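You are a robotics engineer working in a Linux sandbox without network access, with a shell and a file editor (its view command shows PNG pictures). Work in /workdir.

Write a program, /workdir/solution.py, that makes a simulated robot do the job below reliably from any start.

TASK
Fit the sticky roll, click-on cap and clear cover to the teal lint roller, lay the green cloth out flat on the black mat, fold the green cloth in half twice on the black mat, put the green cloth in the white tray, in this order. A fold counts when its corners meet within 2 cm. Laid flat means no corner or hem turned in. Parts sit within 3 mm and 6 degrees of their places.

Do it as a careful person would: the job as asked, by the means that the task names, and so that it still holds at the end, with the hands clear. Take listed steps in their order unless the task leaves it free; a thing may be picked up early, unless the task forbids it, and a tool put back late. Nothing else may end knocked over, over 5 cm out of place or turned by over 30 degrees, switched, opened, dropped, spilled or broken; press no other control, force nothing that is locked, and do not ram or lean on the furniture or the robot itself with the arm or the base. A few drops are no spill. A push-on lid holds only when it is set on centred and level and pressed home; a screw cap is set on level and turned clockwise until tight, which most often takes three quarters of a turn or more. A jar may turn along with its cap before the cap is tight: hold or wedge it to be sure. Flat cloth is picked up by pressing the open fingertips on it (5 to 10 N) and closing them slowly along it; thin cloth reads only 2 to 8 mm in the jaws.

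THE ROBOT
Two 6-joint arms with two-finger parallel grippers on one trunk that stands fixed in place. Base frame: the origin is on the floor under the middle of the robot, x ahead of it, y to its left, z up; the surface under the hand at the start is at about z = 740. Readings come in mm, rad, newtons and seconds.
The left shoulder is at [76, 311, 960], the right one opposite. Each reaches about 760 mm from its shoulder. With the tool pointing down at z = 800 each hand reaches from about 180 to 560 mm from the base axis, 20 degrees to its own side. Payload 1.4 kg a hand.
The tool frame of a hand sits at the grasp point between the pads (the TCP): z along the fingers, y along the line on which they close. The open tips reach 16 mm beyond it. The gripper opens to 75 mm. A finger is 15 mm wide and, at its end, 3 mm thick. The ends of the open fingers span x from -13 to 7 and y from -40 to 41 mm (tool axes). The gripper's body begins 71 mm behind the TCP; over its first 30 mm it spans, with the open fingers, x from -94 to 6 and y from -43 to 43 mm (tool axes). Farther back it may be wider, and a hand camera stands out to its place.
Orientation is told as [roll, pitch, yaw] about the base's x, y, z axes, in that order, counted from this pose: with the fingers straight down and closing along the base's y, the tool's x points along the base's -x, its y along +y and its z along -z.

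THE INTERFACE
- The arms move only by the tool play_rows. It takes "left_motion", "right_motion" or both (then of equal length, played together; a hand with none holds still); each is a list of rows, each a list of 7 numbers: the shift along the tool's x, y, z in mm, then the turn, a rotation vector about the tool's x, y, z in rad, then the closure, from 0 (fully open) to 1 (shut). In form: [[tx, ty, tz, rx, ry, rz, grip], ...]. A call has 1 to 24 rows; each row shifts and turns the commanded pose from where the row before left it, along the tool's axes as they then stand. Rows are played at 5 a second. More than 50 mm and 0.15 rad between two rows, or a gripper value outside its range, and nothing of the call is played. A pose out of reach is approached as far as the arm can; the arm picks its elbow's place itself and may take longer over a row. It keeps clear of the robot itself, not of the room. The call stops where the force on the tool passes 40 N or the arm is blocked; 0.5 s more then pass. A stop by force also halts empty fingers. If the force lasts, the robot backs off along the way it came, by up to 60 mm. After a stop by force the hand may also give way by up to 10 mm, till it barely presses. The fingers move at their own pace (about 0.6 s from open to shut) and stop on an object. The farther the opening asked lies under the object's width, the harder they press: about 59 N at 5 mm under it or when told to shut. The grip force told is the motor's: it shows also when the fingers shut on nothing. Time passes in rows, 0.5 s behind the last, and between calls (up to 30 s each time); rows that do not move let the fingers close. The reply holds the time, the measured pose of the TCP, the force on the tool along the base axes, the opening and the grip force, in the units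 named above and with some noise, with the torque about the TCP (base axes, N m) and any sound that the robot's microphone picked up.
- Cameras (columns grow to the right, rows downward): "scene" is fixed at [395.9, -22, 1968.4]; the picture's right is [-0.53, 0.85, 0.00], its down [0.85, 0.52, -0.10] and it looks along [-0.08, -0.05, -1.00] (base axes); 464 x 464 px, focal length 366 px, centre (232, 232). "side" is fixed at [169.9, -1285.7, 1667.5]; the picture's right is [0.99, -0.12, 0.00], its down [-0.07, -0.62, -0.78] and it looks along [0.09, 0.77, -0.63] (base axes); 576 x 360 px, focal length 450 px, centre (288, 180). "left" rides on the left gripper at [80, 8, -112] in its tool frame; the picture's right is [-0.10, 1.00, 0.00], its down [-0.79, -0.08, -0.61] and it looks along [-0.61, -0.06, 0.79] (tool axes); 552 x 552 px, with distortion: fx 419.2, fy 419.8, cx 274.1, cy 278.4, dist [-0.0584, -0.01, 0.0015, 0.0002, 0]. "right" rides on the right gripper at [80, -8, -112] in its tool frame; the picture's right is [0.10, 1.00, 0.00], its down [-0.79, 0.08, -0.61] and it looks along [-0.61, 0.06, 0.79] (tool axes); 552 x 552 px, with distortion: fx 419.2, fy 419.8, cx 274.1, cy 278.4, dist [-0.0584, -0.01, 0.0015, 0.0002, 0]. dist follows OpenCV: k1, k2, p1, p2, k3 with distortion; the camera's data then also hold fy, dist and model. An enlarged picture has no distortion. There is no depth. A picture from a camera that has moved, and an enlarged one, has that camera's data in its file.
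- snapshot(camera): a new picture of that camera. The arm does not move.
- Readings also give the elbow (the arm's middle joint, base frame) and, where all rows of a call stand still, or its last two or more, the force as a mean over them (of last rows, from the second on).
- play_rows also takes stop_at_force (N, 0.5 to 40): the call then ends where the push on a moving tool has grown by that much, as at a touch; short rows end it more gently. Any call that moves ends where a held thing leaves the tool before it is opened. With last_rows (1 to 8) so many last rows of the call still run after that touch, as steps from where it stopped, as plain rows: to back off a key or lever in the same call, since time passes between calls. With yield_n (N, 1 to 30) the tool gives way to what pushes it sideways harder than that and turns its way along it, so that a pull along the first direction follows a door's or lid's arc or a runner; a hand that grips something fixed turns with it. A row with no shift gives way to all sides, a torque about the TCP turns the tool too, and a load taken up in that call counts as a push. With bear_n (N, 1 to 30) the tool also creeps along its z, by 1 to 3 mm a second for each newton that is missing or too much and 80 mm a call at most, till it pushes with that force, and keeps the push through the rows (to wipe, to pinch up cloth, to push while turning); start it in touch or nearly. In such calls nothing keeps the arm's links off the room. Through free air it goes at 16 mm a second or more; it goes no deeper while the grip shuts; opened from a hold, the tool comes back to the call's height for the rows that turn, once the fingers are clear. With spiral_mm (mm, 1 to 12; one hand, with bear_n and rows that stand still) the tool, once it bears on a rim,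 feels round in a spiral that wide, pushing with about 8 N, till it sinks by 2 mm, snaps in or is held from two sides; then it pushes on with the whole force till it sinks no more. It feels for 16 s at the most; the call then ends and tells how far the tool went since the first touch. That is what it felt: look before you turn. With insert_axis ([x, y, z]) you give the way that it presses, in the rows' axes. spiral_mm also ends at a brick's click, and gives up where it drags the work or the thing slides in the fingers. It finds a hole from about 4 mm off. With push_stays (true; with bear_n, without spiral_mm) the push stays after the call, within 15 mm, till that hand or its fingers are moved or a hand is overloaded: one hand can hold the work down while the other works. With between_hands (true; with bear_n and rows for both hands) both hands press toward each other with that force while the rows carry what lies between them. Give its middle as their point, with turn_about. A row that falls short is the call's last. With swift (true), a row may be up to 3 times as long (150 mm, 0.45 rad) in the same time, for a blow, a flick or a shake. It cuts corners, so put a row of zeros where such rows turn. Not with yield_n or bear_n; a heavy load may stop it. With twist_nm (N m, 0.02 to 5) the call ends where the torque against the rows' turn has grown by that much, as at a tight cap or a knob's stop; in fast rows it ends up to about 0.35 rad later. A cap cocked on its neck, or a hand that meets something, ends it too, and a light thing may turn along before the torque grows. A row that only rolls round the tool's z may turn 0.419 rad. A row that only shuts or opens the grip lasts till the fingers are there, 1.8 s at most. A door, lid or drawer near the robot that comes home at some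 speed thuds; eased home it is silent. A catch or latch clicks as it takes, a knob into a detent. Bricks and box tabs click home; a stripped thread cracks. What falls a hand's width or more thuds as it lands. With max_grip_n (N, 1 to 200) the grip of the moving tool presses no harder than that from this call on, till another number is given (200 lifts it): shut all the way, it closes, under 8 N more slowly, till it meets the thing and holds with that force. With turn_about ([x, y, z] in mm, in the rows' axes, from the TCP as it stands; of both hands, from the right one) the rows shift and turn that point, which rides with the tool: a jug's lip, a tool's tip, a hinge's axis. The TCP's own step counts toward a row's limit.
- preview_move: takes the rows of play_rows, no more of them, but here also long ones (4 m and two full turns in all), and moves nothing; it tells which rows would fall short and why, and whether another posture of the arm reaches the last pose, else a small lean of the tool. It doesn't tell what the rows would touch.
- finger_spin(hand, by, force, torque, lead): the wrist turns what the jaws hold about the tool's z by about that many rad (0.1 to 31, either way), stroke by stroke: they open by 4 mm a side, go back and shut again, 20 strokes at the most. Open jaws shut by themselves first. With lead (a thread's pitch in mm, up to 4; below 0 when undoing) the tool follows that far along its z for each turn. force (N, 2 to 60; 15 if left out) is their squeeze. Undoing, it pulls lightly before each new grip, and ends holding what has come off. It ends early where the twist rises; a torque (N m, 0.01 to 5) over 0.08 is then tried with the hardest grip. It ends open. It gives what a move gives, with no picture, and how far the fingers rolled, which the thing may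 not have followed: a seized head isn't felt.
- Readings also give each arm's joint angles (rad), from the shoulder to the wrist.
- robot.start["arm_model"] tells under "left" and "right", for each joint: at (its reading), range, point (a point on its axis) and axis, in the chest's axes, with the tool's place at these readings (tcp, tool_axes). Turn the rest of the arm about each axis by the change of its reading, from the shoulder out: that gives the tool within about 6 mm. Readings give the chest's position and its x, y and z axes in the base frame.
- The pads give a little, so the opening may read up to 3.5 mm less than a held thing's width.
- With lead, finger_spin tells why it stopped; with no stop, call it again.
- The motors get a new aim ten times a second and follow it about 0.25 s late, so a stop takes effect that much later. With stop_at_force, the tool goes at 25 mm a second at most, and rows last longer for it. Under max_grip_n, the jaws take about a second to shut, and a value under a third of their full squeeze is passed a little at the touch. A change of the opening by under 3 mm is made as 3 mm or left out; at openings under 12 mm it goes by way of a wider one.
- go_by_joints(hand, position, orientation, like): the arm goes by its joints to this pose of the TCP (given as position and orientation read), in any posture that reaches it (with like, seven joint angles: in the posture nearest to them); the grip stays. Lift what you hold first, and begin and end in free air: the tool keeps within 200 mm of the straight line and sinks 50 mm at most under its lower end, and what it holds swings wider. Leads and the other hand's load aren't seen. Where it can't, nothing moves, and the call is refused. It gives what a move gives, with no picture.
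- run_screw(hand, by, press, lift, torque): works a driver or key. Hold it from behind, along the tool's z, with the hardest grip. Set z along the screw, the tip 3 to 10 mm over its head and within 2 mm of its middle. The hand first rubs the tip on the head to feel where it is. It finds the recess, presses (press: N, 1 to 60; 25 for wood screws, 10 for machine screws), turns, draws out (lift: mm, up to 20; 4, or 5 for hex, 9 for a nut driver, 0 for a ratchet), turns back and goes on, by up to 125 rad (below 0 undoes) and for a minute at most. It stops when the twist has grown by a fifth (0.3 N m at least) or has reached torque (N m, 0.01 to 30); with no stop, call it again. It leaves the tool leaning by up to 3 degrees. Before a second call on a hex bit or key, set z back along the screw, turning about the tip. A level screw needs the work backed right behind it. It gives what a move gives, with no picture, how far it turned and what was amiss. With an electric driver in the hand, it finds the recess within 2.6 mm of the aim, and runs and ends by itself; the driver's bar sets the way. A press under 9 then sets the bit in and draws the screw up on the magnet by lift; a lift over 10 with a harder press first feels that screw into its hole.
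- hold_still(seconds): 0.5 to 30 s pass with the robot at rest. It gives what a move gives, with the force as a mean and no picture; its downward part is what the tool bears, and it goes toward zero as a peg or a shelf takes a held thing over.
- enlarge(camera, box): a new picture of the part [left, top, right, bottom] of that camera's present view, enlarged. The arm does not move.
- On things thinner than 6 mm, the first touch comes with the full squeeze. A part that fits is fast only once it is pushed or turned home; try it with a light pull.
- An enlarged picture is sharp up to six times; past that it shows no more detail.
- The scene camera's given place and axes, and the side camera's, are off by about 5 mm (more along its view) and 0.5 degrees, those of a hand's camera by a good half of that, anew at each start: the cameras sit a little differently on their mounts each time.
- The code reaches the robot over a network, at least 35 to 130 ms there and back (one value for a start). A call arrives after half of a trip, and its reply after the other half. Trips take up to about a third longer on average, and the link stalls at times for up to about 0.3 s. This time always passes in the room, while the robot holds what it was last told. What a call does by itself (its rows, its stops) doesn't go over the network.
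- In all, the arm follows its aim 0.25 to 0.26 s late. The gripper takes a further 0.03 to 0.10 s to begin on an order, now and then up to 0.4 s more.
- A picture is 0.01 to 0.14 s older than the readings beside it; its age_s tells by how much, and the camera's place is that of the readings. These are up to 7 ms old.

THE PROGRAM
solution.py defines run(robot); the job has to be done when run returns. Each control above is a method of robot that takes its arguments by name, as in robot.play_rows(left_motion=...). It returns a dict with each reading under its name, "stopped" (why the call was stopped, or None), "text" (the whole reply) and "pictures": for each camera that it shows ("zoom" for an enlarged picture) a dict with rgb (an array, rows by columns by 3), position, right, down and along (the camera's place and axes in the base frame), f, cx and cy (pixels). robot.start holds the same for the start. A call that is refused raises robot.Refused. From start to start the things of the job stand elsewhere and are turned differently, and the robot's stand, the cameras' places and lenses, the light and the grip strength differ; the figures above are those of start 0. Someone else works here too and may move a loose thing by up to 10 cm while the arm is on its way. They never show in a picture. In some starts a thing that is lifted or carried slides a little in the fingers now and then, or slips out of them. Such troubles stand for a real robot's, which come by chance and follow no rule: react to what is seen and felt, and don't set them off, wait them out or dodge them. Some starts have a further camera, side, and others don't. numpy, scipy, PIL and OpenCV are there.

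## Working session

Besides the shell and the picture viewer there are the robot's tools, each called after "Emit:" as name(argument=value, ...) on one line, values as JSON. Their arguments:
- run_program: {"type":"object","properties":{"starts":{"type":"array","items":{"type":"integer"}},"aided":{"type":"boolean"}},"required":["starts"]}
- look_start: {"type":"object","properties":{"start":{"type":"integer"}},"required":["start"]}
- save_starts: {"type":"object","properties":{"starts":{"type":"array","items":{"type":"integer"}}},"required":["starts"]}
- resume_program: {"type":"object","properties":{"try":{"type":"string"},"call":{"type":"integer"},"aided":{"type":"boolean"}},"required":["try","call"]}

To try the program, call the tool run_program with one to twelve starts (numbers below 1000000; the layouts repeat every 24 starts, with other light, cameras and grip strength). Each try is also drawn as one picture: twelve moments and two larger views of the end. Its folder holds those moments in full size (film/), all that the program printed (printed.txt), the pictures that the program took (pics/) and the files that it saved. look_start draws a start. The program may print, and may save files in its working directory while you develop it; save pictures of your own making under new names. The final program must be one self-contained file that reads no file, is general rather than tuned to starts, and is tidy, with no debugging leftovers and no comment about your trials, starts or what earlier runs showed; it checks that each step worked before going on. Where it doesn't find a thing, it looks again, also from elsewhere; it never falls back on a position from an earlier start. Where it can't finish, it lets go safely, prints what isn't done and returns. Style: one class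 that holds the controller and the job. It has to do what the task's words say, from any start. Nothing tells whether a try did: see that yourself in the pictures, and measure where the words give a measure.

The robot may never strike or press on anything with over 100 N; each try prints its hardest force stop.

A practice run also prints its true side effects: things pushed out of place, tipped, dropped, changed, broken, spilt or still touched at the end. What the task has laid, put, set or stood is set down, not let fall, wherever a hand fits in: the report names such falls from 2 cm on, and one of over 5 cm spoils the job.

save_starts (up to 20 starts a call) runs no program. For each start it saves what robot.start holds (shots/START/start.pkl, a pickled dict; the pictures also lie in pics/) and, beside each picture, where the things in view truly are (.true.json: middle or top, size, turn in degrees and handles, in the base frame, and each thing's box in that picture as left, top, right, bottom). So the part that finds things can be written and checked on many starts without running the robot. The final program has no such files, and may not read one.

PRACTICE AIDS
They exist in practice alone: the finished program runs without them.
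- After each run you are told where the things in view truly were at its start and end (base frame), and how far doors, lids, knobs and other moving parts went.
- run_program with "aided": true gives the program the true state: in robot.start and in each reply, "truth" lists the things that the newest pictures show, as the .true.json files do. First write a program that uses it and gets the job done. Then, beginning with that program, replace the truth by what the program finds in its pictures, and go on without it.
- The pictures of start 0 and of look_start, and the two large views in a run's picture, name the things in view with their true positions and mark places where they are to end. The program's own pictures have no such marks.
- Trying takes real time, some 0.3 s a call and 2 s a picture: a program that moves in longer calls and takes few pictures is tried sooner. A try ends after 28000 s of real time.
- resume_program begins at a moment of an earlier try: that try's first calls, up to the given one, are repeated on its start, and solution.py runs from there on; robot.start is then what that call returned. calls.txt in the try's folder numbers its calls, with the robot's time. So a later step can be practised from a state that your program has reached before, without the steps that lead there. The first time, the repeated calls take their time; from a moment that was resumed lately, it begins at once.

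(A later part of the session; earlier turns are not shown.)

```bash
cd /workdir && wc -l src/*.py && cat src/a_head.py && cat src/e_cloth.py
```

```text
   369 src/a_head.py
   288 src/b_parts.py
   190 src/b_shape.py
   435 src/c_ctrl.py
   455 src/d_roller.py
   415 src/e_cloth.py
    50 src/y_job.py
     4 src/z_run.py
  2206 total
"""Assembles a lint roller, then spreads, folds and stows a cloth with two soft arms.

Lengths are in mm, angles in rad, poses are 4 x 4 matrices in the base frame.
"""
import itertools

import cv2
import numpy as np
from scipy import ndimage, optimize
from scipy.spatial.distance import cdist
from scipy.spatial.transform import Rotation

deg = np.radians
UP = np.array([0.0, 0.0, 1.0])
HANDS = ("left", "right")
SIDE = {"left": 1.0, "right": -1.0}
OTHER = {"left": "right", "right": "left"}

# The arms. Joint order: base, shoulder, elbow, wrist pitch, wrist yaw, roll.
TOOL_DOWN = np.diag([-1.0, 1.0, -1.0])
TOOL_AHEAD = np.array([[0.0, 0.0, 1.0], [0.0, 1.0, 0.0], [-1.0, 0.0, 0.0]])
LINKS = np.array([[20.0, 0, 0], [0, 0, 264.0], [245.0, 0, 60.0], [74.0, 0, 0]])
WRIST_TO_TCP = np.array([44.0, 0.0, 166.3])
JOINT_LOW = np.array([-2.4, -0.55, -1.10, -1.47, -1.45, -1.98])
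JOINT_HIGH = np.array([2.4, 2.0, 1.40, 1.47, 1.45, 1.98])
STIFFNESS = np.array([75e3, 75e3, 75e3, 17e3, 17e3, 17e3])  # N mm per rad
FRICTION_LAG = deg([0.25, 0.72, 0.42, 0.35, 0.30, 0.32])
MOTOR_PLAY = deg([0.16, 0.05, 0.01, 0.02, 0.06, 0.04])  # the link trails the motor
WEIGHT_PLAY = deg([0.0, 0.05, 0.0, 0.13, 0.08, 0.07])  # the link hangs on one flank of its gears
FLEX = deg([0.0, 0.05, 0.0, 0.25, 0.36, 0.0])  # per N m
OPENING = 75.0
TIP = 16.0
PINCH_FORCE, PAT_FORCE = 11.5, 8.0  # N, as asked of the motors; their friction takes a part
GENTLE_GRIP, FIRM_GRIP = 10.0, 28.0  # N
NO_LOAD = np.zeros((0, 4))

# Straight pieces of a finger's outline as its camera sees it: two ends and the way outward,
# each as (x, distance from the pad's face, z).
FINGER_EDGES = np.array([
    [[4.6, 0.4, 16.0], [4.6, 1.2, 16.0], [1, 0, 1]],
    [[4.0, 4.7, 12.0], [5.0, 7.4, -8.0], [0, 1, 0]],
    [[6.0, 10.1, -19.0], [6.0, 19.8, -42.0], [0, 1, 0]],
    [[-2.9, 0.0, 14.5], [-7.0, 0.0, 11.0], [0, -1, 0]],
    [[-15.9, 0.0, 1.0], [-37.2, 0.0, -32.0], [0, -1, 0]]])

TABLE = 740.0
MAT_SIZE = np.array([440.0, 490.0])
CLOTH_SIDE = 315.0
PINCH, INSET = 40.0, 14.0  # from which opening, and how far inside its edges, one layer is pinched
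WIDE_PINCH, WIDE_INSET = 66.0, 23.0  # the same for two layers
CREASE = 4.0  # the length of cloth that a pinch takes up for good
STAGGER = 4.0  # the first fold ends so far to the right, as the inner layer comes out longer in the second
MEETING = 16.5  # corners that look farther apart are folded anew
SPRING = 56.0  # how far beyond the fingertips a folded end of two layers comes to lie
# Distance ahead and height of the fingertips as they lay the hanging cloth down. The way is flat
# where the lower hem touches, so that the hem trails and is not tucked under.
LAYING = ((380, 335), (380, 300), (355, 290), (330, 280), (305, 270), (280, 255), (250, 230), (35, 17), (0, 5))
STROKE = ((0.0, 0.75), (0.45, 0.6), (0.7, 0.3), (0.75, 0.0))  # the way over a flap, in shares of its length
FINE = 4  # points of a joint path between two stations
SQUARE = np.array([[-1.0, -1.0], [1.0, -1.0], [1.0, 1.0], [-1.0, 1.0]])
TRAY_SIDE, TRAY_FLOOR, TRAY_RIM = 212.0, 4.0, 25.0
TABLE_LOW, TABLE_HIGH = np.array([-240.0, -560.0]), np.array([450.0, 900.0])  # from the mat's middle


class Trouble(Exception):
    """A step of the job could not be done."""


SETBACKS = (Trouble, ValueError, IndexError, cv2.error)  # the others come of pictures that make no sense


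# ---------------------------------------------------------------- geometry

def unit(vectors):
    vectors = np.asarray(vectors, float)
    return vectors / np.maximum(np.linalg.norm(vectors, axis=-1, keepdims=True), 1e-9)


def turn(axis, angle):
    """Rotation matrices about the x, y or z axis (0, 1, 2)."""
    angle = np.asarray(angle, float)
    i, j = (axis + 1) % 3, (axis + 2) % 3
    matrix = np.zeros(angle.shape + (3, 3))
    matrix[..., axis, axis] = 1.0
    matrix[..., i, i] = matrix[..., j, j] = np.cos(angle)
    matrix[..., j, i] = np.sin(angle)
    matrix[..., i, j] = -np.sin(angle)
    return matrix


def make_pose(position, rotation):
    position, rotation = np.asarray(position, float), np.asarray(rotation, float)
    pose = np.zeros(np.broadcast_shapes(position.shape[:-1], rotation.shape[:-2]) + (4, 4))
    pose[..., :3, :3], pose[..., :3, 3], pose[..., 3, 3] = rotation, position, 1.0
    return pose


def small_pose(shift_and_turn):
    return make_pose(shift_and_turn[..., :3], Rotation.from_rotvec(shift_and_turn[..., 3:]).as_matrix())


def tool_pose(position, yaw, tilt, roll=0.0):
    """The tool at a point, its fingers leaning by `tilt` from straight down toward `yaw`."""
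    return make_pose(position, turn(2, yaw) @ turn(1, -np.asarray(tilt)) @ turn(0, roll) @ TOOL_DOWN)


def shifted(pose, shift):
    return make_pose(pose[..., :3, 3] + shift, pose[..., :3, :3])


def backed(pose, distance):
    """A tool pose drawn back along the fingers."""
    return shifted(pose, -distance * pose[..., :3, 2])


def transform(pose, points):
    return np.asarray(points, float) @ np.swapaxes(pose[..., :3, :3], -1, -2) + pose[..., None, :3, 3]


def rotation_between(start, end):
    """The rotation vector from one pose to another, in the axes of the first."""
    return Rotation.from_matrix(start[:3, :3].T @ end[:3, :3]).as_rotvec()


def blend(start, end, fractions):
    """Poses on the straight way between two poses."""
    fractions = np.asarray(fractions, float)[:, None]
    turns = Rotation.from_rotvec(fractions * rotation_between(start, end)).as_matrix()
    return make_pose(start[:3, 3] + fractions * (end[:3, 3] - start[:3, 3]), start[:3, :3] @ turns)


def along_polyline(corners, fractions):
    """Points at given fractions of each side of an open polyline, with the sides' directions."""
    sides = np.diff(corners, axis=0)
    points = corners[:-1, None] + np.asarray(fractions)[None, :, None] * sides[:, None]
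    return points.reshape(-1, corners.shape[1]), np.repeat(unit(sides), len(fractions), axis=0)


def resampled(path, count):
    """A path with so many points, spread evenly over those that it has."""
    places = np.linspace(0, len(path) - 1, count)
    return np.column_stack([np.interp(places, np.arange(len(path)), column) for column in np.transpose(path)])


def robust_fit(misfits, start, rounds=4, soft=1.5):
    """Parameters that make the misfits small, outliers aside; each is expected to be 0 +- 1."""
    values, identity = np.array(start, float), np.eye(len(start))
    for _ in range(rounds):
        base = misfits(values)
        slopes = np.column_stack([(misfits(values + 1e-3 * step) - base) / 1e-3 for step in identity])
        change = np.zeros(len(values))
        for _ in range(6):
            weighted = slopes.T / (1.0 + ((base + slopes @ change) / soft) ** 2)
            change = -np.linalg.solve(weighted @ slopes + identity, weighted @ base + values)
        values = values + change
    return values


# ---------------------------------------------------------------- kinematics

def arm_base(hand):
    return np.array([60.0, 300.0 * SIDE[hand], 960.0])


def bearing(hand, place):
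    """The direction in which an arm reaches for a place."""
    away = np.asarray(place)[..., :2] - arm_base(hand)[:2]
    return np.arctan2(away[..., 1], away[..., 0])


def arm_chain(hand, joints):
    """Tool pose, the places of base, shoulder, elbow, wrist pitch and wrist, and the joint axes."""
    joints = np.asarray(joints, float)
    swing = turn(2, joints[..., 0])
    pitches = np.cumsum(joints[..., 1:4], axis=-1)
    frames = [swing] + [swing @ turn(1, pitches[..., i]) for i in range(3)]
    places = [np.broadcast_to(arm_base(hand), joints.shape[:-1] + (3,))]
    for frame, link in zip(frames, LINKS):
        places.append(places[-1] + frame @ link)
    rotation = frames[3] @ turn(2, joints[..., 4]) @ turn(0, joints[..., 5]) @ TOOL_AHEAD
    axes = [swing[..., 2]] + [swing[..., 1]] * 3 + [frames[3][..., 2], rotation[..., 2]]
    pose = make_pose(places[4] + rotation @ WRIST_TO_TCP, rotation)
    return pose, np.stack(places, axis=-2), np.stack(axes, axis=-2)


def forward(hand, joints):
    return arm_chain(hand, joints)[0]


def inverse(hand, pose):
    """Joint angles for tool poses; a pose out of reach gives a stretched elbow."""
    rotation = pose[..., :3, :3]
    wrist = pose[..., :3, 3] - rotation @ WRIST_TO_TCP - arm_base(hand)
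    swing = np.arctan2(wrist[..., 1], wrist[..., 0])
    local = turn(2, -swing) @ rotation @ TOOL_AHEAD.T
    pitch = np.arctan2(-local[..., 2, 0], local[..., 0, 0])
    yaw = np.arcsin(np.clip(local[..., 1, 0], -1, 1))
    roll = np.arctan2(-local[..., 1, 2], local[..., 1, 1])
    out = np.hypot(wrist[..., 0], wrist[..., 1]) - LINKS[0, 0] - LINKS[3, 0] * np.cos(pitch)
    high = wrist[..., 2] + LINKS[3, 0] * np.sin(pitch)
    upper, fore = np.linalg.norm(LINKS[1:3], axis=1)
    bend = np.arccos(np.clip((out ** 2 + high ** 2 - upper ** 2 - fore ** 2) / (2 * upper * fore), -1, 1))
    shoulder = np.arctan2(out, high) - np.arctan2(fore * np.sin(bend), upper + fore * np.cos(bend))
    elbow = bend - np.arctan2(LINKS[2, 0], LINKS[2, 2])
    return np.stack([swing, shoulder, elbow, pitch - shoulder - elbow, yaw, roll], axis=-1)


def jacobian(hand, joints):
    """Shift of the TCP for each radian of each joint, one row a joint."""
    pose, places, axes = arm_chain(hand, joints)
    return np.cross(axes, pose[..., None, :3, 3] - places[..., [0, 1, 2, 3, 4, 4], :])


def sag(hand, joints):
    """How far the arm's weight turns each link away from its motor."""
    pose, places, axes = arm_chain(hand, joints)
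    masses = [(places[..., 1:3, :].mean(axis=-2), 1.2, 1), (places[..., 2:4, :].mean(axis=-2), 1.0, 2),
              (places[..., 4, :], 0.85, 3), (transform(pose, [[-40, 0, -90]])[..., 0, :], 0.7, 5)]
    torques = np.zeros(axes.shape[:-1])
    for centre, mass, last in masses:
        levers = centre[..., None, :] - places[..., [0, 1, 2, 3, 4, 4], :]
        torques += np.sum(np.cross(levers, -0.00981 * mass * UP) * axes, axis=-1) * (np.arange(6) <= last)
    return FLEX * torques + WEIGHT_PLAY * np.tanh(torques / 0.05)


def base_error(hand, shift_and_turn):
    """The motion that takes an arm from its nominal place to its true one."""
    base = arm_base(hand)
    return shifted(small_pose(shift_and_turn), base) @ make_pose(-base, np.eye(3))


def hand_spheres(width):
    """The gripper with its camera as spheres (x, y, z, radius) in the tool frame."""
    spheres = [(80, 0, -114, 22), (55, 0, -117, 11), (30, 0, -119, 9), (5, 0, -121, 9),
               (-44, 0, -115, 35), (-44, 0, -150, 35), (-44, 0, -185, 35), (-86, 0, -105, 18)]
    spheres += [(x, y, -86, 15) for x in (-8, -35, -62, -82) for y in (-31, 0, 31)]
    for z, thick, xs in ((12, 4, (2, -4)), (0, 8, (2, -12)), (-15, 12, (0, -16, -30)),
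                         (-32, 18, (-3, -25, -48)), (-50, 24, (-6, -30, -55, -80)),
                         (-68, 26, (-7, -35, -62, -82))):
        spheres += [(x, side * (width + thick) / 2, z, thick / 2) for x in xs for side in (-1, 1)]
    return np.array(spheres, float)


def arm_spheres(hand, joints, in_hand):
    """Centres and radii of spheres that cover the arm and those given in the tool frame."""
    pose, places, axes = arm_chain(hand, joints)
    shoulder, elbow, pitch, wrist = (places[..., i, :] for i in range(1, 5))
    links = [(wrist + 62 * axes[..., 4, :], 42), (pitch, 42), (elbow, 52)]
    links += [(elbow + (pitch - elbow) * t, 42) for t in (0.2, 0.4, 0.6, 0.8)]
    links += [(shoulder + (elbow - shoulder) * t, 40) for t in (0.4, 0.7)]
    centres = np.concatenate([transform(pose, in_hand[:, :3]),
                              np.stack([centre for centre, _ in links], axis=-2)], axis=-2)
    return centres, np.concatenate([in_hand[:, 3], [radius for _, radius in links]])


# ---------------------------------------------------------------- pictures

def camera_pose(picture):
    axes = np.column_stack([picture["right"], picture["down"], picture["along"]])
    return make_pose(picture["position"], Rotation.from_matrix(axes).as_matrix())


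def project(view, points, pose=None):
    """Pixel places of points; those behind the camera come out far off the picture."""
    pose = view["pose"] if pose is None else pose
    local = (np.asarray(points, float) - pose[:3, 3]) @ pose[:3, :3]
    depth = local[..., 2:]
    return np.where(depth > 5.0, view["f"] * local[..., :2] / np.maximum(depth, 5.0) + view["centre"], -1e4)


def rays(view, pixels):
    flat = (np.asarray(pixels, float) - view["centre"]) / view["f"]
    return unit(np.concatenate([flat, np.ones(flat.shape[:-1] + (1,))], axis=-1) @ view["pose"][:3, :3].T)


def at_height(view, pixels, z):
    """The points at height z that are seen at these pixels."""
    origin, directions = view["pose"][:3, 3], rays(view, pixels)
    return origin + directions * (np.asarray(z)[..., None] - origin[2]) / np.minimum(directions[..., 2:], -1e-3)


def sample(image, pixels, outside=np.nan):
    return ndimage.map_coordinates(image, [pixels[..., 1] - 0.5, pixels[..., 0] - 0.5], order=1, cval=outside)


def brightness(view, blur=1.0):
    return ndimage.gaussian_filter(np.log(view["rgb"].astype(np.float32).mean(axis=2) + 8.0), blur)


def plan_image(view, low, high, z, step):
    """The picture drawn on the level plane at height z; rows run along x, columns along y."""
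    xs, ys = np.arange(low[0], high[0], step), np.arange(low[1], high[1], step)
    grid = np.stack(np.broadcast_arrays(xs[:, None], ys[None, :], z), axis=-1)
    pixels = (project(view, grid) - 0.5).astype(np.float32)
    return cv2.remap(view["rgb"], pixels[..., 0], pixels[..., 1], cv2.INTER_LINEAR)


def outward_normals(view, points, tangents, outward):
    """Pixel places of outline points, and the outline's outward normals in the picture."""
    pixels = project(view, points)
    along = unit(project(view, points + 0.2 * tangents) - pixels)
    normals = np.column_stack([-along[:, 1], along[:, 0]])
    facing = np.sum((project(view, points + 0.2 * outward) - pixels) * normals, axis=1)
    return pixels, normals * np.where(facing < 0, -1.0, 1.0)[:, None]


def rising_edges(image, pixels, normals, reach, least, share=0.0):
    """The first rise of `image` along each normal that has a share of the steepest one there.

    Returns the places of the rises and which of them were found.
    """
    steps = np.arange(-reach, reach + 0.25, 0.5)
    profile = sample(image, pixels[:, None] + steps[None, :, None] * normals[:, None])
    rise = np.nan_to_num(profile[:, 4:] - profile[:, :-4], nan=-1.0)
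    columns, rows = np.arange(rise.shape[1]), np.arange(len(rise))
    first = (rise > np.maximum(least, share * rise.max(axis=1, keepdims=True))).argmax(axis=1)[:, None]
    peak = np.where((columns >= first) & (columns < first + 10), rise, -1.0).argmax(axis=1)
< truncated lines 328-548 >
...d in paths):
            raise Trouble("the cloth could not be carried: %s" % (stopped or "it slipped out of the fingers"))

    def lift_off(self, hands):
        paths = {hand: self.line_path(hand, [shifted(self.goal_pose(hand), 55.0 * UP)]) for hand in hands}
        self.follow({hand: np.clip(path, JOINT_LOW, JOINT_HIGH) for hand, path in paths.items()}, 100.0)

    def release(self, hands, opening=PINCH):
        """Open the fingers slowly and lift them off the cloth."""
        self.set_grips(hands, [15.0, opening])
        self.lift_off(hands)

    def smooth_out(self, hands, outward, flap, pile):
        """Let go of an edge that lies on a pile so high, and stroke the flap that was held down and outward."""
        self.set_grips(hands, [15.0, PINCH])
        paths = {}
        for hand in hands:
            pose = self.goal_pose(hand)
            way = unit(pose[:3, 1] * [1, 1, 0]) * np.sign(pose[:2, 1] @ outward)
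            start = on_table(fingertips(pose)) + PINCH / 2 * way + pile * UP
            stations = [start + flap * (ahead * way + height * UP) for ahead, height in STROKE]
            paths[hand] = np.clip(self.line_path(hand, tip_pose(np.array(stations), pose[:3, :3])), JOINT_LOW, JOINT_HIGH)
        self.follow(paths, 80.0)
        self.press(hands, PAT_FORCE)
        self.lift_off(hands)

    def pat(self, hand, point, yaw):
        """Press the cloth flat at a point."""
        tilt = self.least_tilt(hand, on_table(point), np.array([yaw]), 0.0)[0]
        self.set_grips([hand], [15.0], max_grip_n=200)
        self.touch_down({hand: tip_pose(on_table(point) + 6.0 * UP, tool_pose(np.zeros(3), yaw, tilt)[:3, :3])}, PAT_FORCE)
        self.lift_off([hand])

    def put_cloth_down(self):
        """Lay down what is still held of the cloth, and open both hands."""
        shut = sorted((hand for hand in HANDS if self.grip[hand] > 0.99), key=self.holds_cloth)
        for hand in shut:
            if hand == shut[-1] and self.holds_cloth(hand) and self.pose(hand)[2, 3] > TABLE + 60.0:
                self.park(OTHER[hand])
                place = np.array([self.mat[0] - 60.0, self.mat[1] + 40.0, TABLE + 30.0])
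                self.travel(hand, tool_pose(place, bearing(hand, place), deg(30)), ignore=("cloth",), speed=150.0)
            self.release([hand])

    # ------------------------------------------------------------ spreading the cloth

    def plan_drag(self, hand, point, middle):
        """A way to lift the cloth by one point, and to draw it out across the mat."""
        x, y = max(self.mat[0] - 70.0, 400.0), max(self.mat[1] - 170.0, -250.0)
        places = [[*point, 2], [*point, 30], [*middle, 160], [*middle, 410],
                  [x, y, 410], [x, y + 110, 330], [x, y + 400, 25], [x, y + 420, 5]]
        way = np.column_stack([places + TABLE * UP, [0, 0, 0.2, 0.5, 1, 1, 1, 1]])
        slants = deg(np.arange(-90, 91, 15))
        turns = np.column_stack([bearing(hand, point) + slants, bearing(hand, places[-1]) + slants, np.abs(slants)])
        return self.plan_carry({hand: way}, {hand: turns})

    def draw_out(self, outline, anywhere):
        """Lift the cloth by an outlying corner, or by any point well inside it, and draw it out across the mat."""
        middle, tips = outline.mean(axis=0), sharp_points(outline, deg(30))
        merits = np.linalg.norm(outline[tips] - middle, axis=1) * (1.0 + 0.5 * squareness(outline)[tips])
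        merits *= self.random.uniform(0.9, 1.0, len(tips)) * [self.novelty(outline[tip]) for tip in tips]
        corners = [inside(outline, tip, 26.0) for tip in tips[np.argsort(-merits)]]
        inner = [(middle + outline[index]) / 2 for index in self.random.integers(len(outline), size=12)]
        for point in inner + corners if anywhere else corners + inner:
            plans = [plan for plan in (self.plan_drag(hand, point, middle) for hand in HANDS) if plan]
            if plans:
                paths = min(plans, key=lambda plan: plan[0])[1]
                self.tried = [point]
                self.pinch(paths)
                self.carry(paths, 0, 4, 220.0)
                self.carry(paths, 4, 7, 180.0)
                self.tried = [fingertips(self.pose(hand))[:2] for hand in paths]
                return self.release(paths)
        raise Trouble("the cloth is out of reach")

    def novelty(self, point):
        """Less than 1 for a point at which the cloth was held last."""
        return 0.7 if any(np.linalg.norm(point - tried) < 60.0 for tried in self.tried) else 1.0

    def plan_lay(self, left, right, flip):
        """A way to hang the cloth from two points of an edge, and to lay it out on the mat toward the robot."""
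        swing = wrapped(np.pi / 2 - direction(left - right))
        if abs(swing) > deg(125):
            return None
        x, y = max(self.mat[0] - MAT_SIZE[0] / 2 + 36.0, 278.0), np.clip(0.0, self.mat[1] - 72.0, self.mat[1] + 72.0)
        middle = (left + right) / 2
        way = np.array([[*middle, 2, 0], [*middle, 30, 0], [*(middle + [480.0, y]) / 2, 335, 0.6]]
                       + [[x + ahead, y, height, 1] for ahead, height in LAYING]) + [0, 0, TABLE, 0]
        angles = np.pi / 2 + swing * (way[:, 3] - 1.0)
        halves = np.linalg.norm(left - right) / 2 * np.column_stack([np.cos(angles), np.sin(angles), np.zeros((len(way), 2))])
        plan = self.plan_carry({hand: way + SIDE[hand] * halves for hand in HANDS},
                               {hand: self.edge_turns(hand, -swing, 0.0, flip) for hand in HANDS})
        return plan and (plan[0] + 0.3 * abs(swing), plan[1])

    def lay_out(self, outline):
        """Hang the cloth from the likeliest stretch of its hem and lay it out; returns whether there is one."""
        grips = [(merit * self.random.uniform(0.85, 1.0) * np.sqrt(self.novelty(first) * self.novelty(second)), first, second)
                 for merit, first, second in edge_grips(outline) if merit > 0.2]
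        choices = []
        for merit, first, second in sorted(grips, key=lambda grip: -grip[0])[:14]:
            plans = [self.plan_lay(first, second, False), self.plan_lay(second, first, True)]
            choices += [(merit * np.exp(-0.1 * plan[0]), plan[1], first, second) for plan in plans if plan]
        if not choices:
            return False
        _, paths, *self.tried = max(choices, key=lambda choice: choice[0])
        inward = (self.tried[1] - self.tried[0])[::-1] * [-1, 1]
        tips = {hand: fingertips(self.pose_at(hand, path))[:, :2] for hand, path in paths.items()}
        for hand in HANDS:
            toward = unit(tips[OTHER[hand]] - tips[hand])
            gathered = (self.held_point(hand, paths[hand], inward) - tips[hand][0]) @ toward[0]
            paths[hand][1:] = self.nudged(hand, paths[hand][1:], gathered * toward[1:])
        self.pinch(paths)
        self.carry(paths, 0, 3, 190.0)
        self.carry(paths, 3, 9, 70.0)
        self.carry(paths, 9, 11, 150.0)
        self.tried = [fingertips(self.pose(hand))[:2] for hand in paths]
        self.smooth_out(paths, [-1.0, 0.0], 22.0, 3.0)
        return True

    def on_mat(self, points):
        return np.all(np.abs((points - self.mat[:2]) @ turn(2, self.mat[2])[:2, :2]) < MAT_SIZE / 2 + 3.0)

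    def spread(self):
        """Lay the cloth out flat on the mat, where it can be folded. Returns its corners."""
        most_open, in_vain = 0.0, 0
        for _ in range(30):
            try:
                self.put_cloth_down()
                outline = self.see_cloth()
                corners, stray = quadrangle(outline, self.view)
                flat = stray < 9.5 and np.abs(side_lengths(corners) - CLOTH_SIDE).max() < 10.0
                if flat and self.on_mat(corners) and self.plan_first_fold(corners):
                    return corners
                share = area(outline) / CLOTH_SIDE ** 2
                in_vain = 0 if flat or share > most_open + 0.04 else in_vain + 1
                most_open = max(most_open, share)
                if share < 0.3 or in_vain > 2 or not self.lay_out(outline):
                    most_open = 0.0
                    self.draw_out(outline, stray < 15.0 and share < 0.6)
            except SETBACKS as setback:
                print("Trying again:", setback)
        raise Trouble("the cloth could not be laid flat")

    # ------------------------------------------------------------ folding the cloth

    def plan_first_fold(self, corners):
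        """Joint paths that bring the far corners of the flat cloth onto the near ones, or None."""
        ahead, leftward = cloth_axes(corners)
        turns = {hand: self.edge_turns(hand, direction(ahead), direction(ahead), True)[:4] * [1, 1, 4] for hand in HANDS}
        for inset in (INSET, INSET + 6.0):
            plan = self.plan_carry({hand: fold_arc(corners[far] - inset * ahead - INSET * SIDE[hand] * leftward,
                                                   corners[near] + (inset + 12.0) * ahead - INSET * SIDE[hand] * leftward, 1.0, 10.0)
                                    for hand, near, far in (("left", 0, 3), ("right", 1, 2))}, turns)
            if plan:
                return plan[1]
        return None

    def land(self, paths, targets):
        """Carry the cloth down the last stretch of a fold, so that the fingertips end at these places."""
        shares = np.clip((np.arange(5 * FINE + 1) - 4 * FINE) / (FINE / 2), 0.0, 1.0)
        shifts = {hand: targets[hand] - fingertips(self.pose_at(hand, path[-1]))[:2] for hand, path in paths.items()}
        self.carry({hand: self.nudged(hand, path, np.outer(shares, shifts[hand])) for hand, path in paths.items()}, 4, 5, 100.0)
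        for hand in paths:
            self.settle(hand, shifted(self.pose(hand), np.append(targets[hand] - fingertips(self.pose(hand))[:2], 0.0)), 2.0)

    def first_fold(self, corners):
        """Fold the far half of the cloth onto the near one with both hands. Returns the new corners."""
        paths, axes = self.plan_first_fold(corners), cloth_axes(corners)
        held = np.array([axes @ (self.held_point(hand, paths[hand], -axes[0]) - corners[far]) for hand, far in zip(HANDS, (3, 2))])
        self.pinch(paths)
        tips = np.array([fingertips(self.pose(hand))[:2] for hand in HANDS])
        self.carry(paths, 0, 4, 120.0)
        lower = [self.farthest_cloth(hand, corner, SIDE[hand] * axes[1] - axes[0]) for hand, corner in zip(HANDS, corners)]
        if any(corner is None for corner in lower) or abs(np.linalg.norm(lower[0] - lower[1]) - CLOTH_SIDE) > 20.0:
            raise Trouble("the lower half of the cloth does not lie flat")
        leftward = unit(lower[0] - lower[1])
        ahead = leftward[::-1] * [1, -1]
        flaps = (CLOTH_SIDE - (tips - lower) @ ahead - held[:, 0]) / 2 - CREASE
        sideways = held[:, 1].mean() - STAGGER + np.array([1, -1]) * (np.linalg.norm(tips[0] - tips[1]) / 2 + 2.0)
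        self.land(paths, dict(zip(HANDS, np.mean(lower, axis=0) + np.outer(flaps, ahead) + np.outer(sideways, leftward))))
        self.smooth_out(paths, -ahead, flaps.mean(), 6.0)
        corners, spreads = self.see_folded((3.0, 5.0, 12.0, 5.0), CLOTH_SIDE + 4.0)
        self.tried = corners[2:]
        if max(*spreads, *(lower - corners[:2]) @ ahead) > MEETING:
            raise Trouble("the corners do not meet after the first fold")
        return corners

    def second_fold(self, corners):
        """Fold the left half of the cloth onto the right one. Returns the new corners."""
        ahead, leftward = cloth_axes(corners)
        start, end = (corners[near] + 0.45 * (corners[far] - corners[near]) for near, far in ((0, 3), (1, 2)))
        way, yaw = fold_arc(start - WIDE_INSET * leftward, end + SPRING * leftward, 1.1, 16.0), direction(ahead)
        plan = self.plan_carry({"right": way}, {"right": np.array([[yaw, yaw, 0.0]])}, WIDE_PINCH)
        if plan is None:
            raise Trouble("the folded cloth is out of reach")
        self.pinch(plan[1], WIDE_PINCH, 0.045 * leftward)
        self.carry(plan[1], 0, 4, 120.0)
        edge = self.farthest_cloth("right", end, -leftward)
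        if edge is None:
            raise Trouble("the lower half of the cloth is not to be seen")
        shift = (edge - end) @ leftward * leftward
        self.land(plan[1], {"right": end + shift + SPRING * leftward})
        self.smooth_out(plan[1], -leftward, SPRING - 8.0, 12.0)
        self.pat("right", corners[1] + shift + 20.0 * (ahead + leftward), yaw + deg(50))
        corners, spreads = self.see_folded((4.0, 5.0, 16.0, 16.0), CLOTH_SIDE / 2)
        if max(spreads[1], (edge - corners[1:3].mean(axis=0)) @ leftward) > MEETING:
            raise Trouble("the corners do not meet after the second fold")
        return corners

    def stow(self, corners):
        """Take the folded cloth where its four corners lie, and lay it into the tray.

        Both fingertips stand on the mat beside the corners, so that they sweep up every layer.
        """
        self.see_tray()
        depth, inward = 29.0, unit(np.sum(cloth_axes(corners), axis=0))
        diagonal = np.linalg.norm(corners[3] - corners[1])
        start, hanging, yaw = corners[1] + depth * inward, diagonal - depth, self.tray[2] + np.pi / 4
        back = np.array([np.cos(yaw), np.sin(yaw)])
        end = self.tray[:2] - (diagonal / 2 - depth + 2.0) * back
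        way = np.array([[*start, 2, 0], [*start, 25, 0], [*(start + 0.5 * hanging * inward), 0.6 * hanging, 0],
                        [*(start + 0.7 * hanging * inward), hanging + 50, 0], [*(end + 0.95 * hanging * back), hanging + 50, 1],
                        [*(end + 0.9 * hanging * back), hanging + 5, 1], [*(end + 0.6 * hanging * back), 0.75 * hanging, 1],
                        [*(end + 15.0 * back), 40, 1], [*end, TRAY_FLOOR + 10.0, 1]]) + [0, 0, TABLE, 0]
        plan = self.plan_carry({"right": way}, {"right": np.array([[direction(inward), yaw, 0.0]])})
        if plan is None:
            raise Trouble("the tray is out of reach")
        self.pinch(plan[1], OPENING)
        self.carry(plan[1], 0, 4, 150.0)
        self.carry(plan[1], 4, 8, 120.0)
        self.release(plan[1], 60.0)
        self.pat("right", end - 5.0 * back, yaw)
        self.see_tray()
        corners, spreads = self.see_folded((10.0, 10.0, 18.0, 18.0), CLOTH_SIDE / 2)
        if spreads[1] > MEETING + 3.0:
            raise Trouble("the corners have come apart in the tray")
        if np.abs((corners - self.tray[:2]) @ turn(2, self.tray[2])[:2, :2]).max() > TRAY_SIDE / 2:
            raise Trouble("the cloth is not all in the tray")

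    def tidy_cloth(self):
        """Spread the cloth, fold it twice and stow it; begin anew if a step goes wrong."""
        for _ in range(10):
            corners = self.spread()
            try:
                return self.stow(self.second_fold(self.first_fold(corners)))
            except SETBACKS as setback:
                print("Trying again:", setback)
        raise Trouble("the cloth could not be folded and stowed")
```

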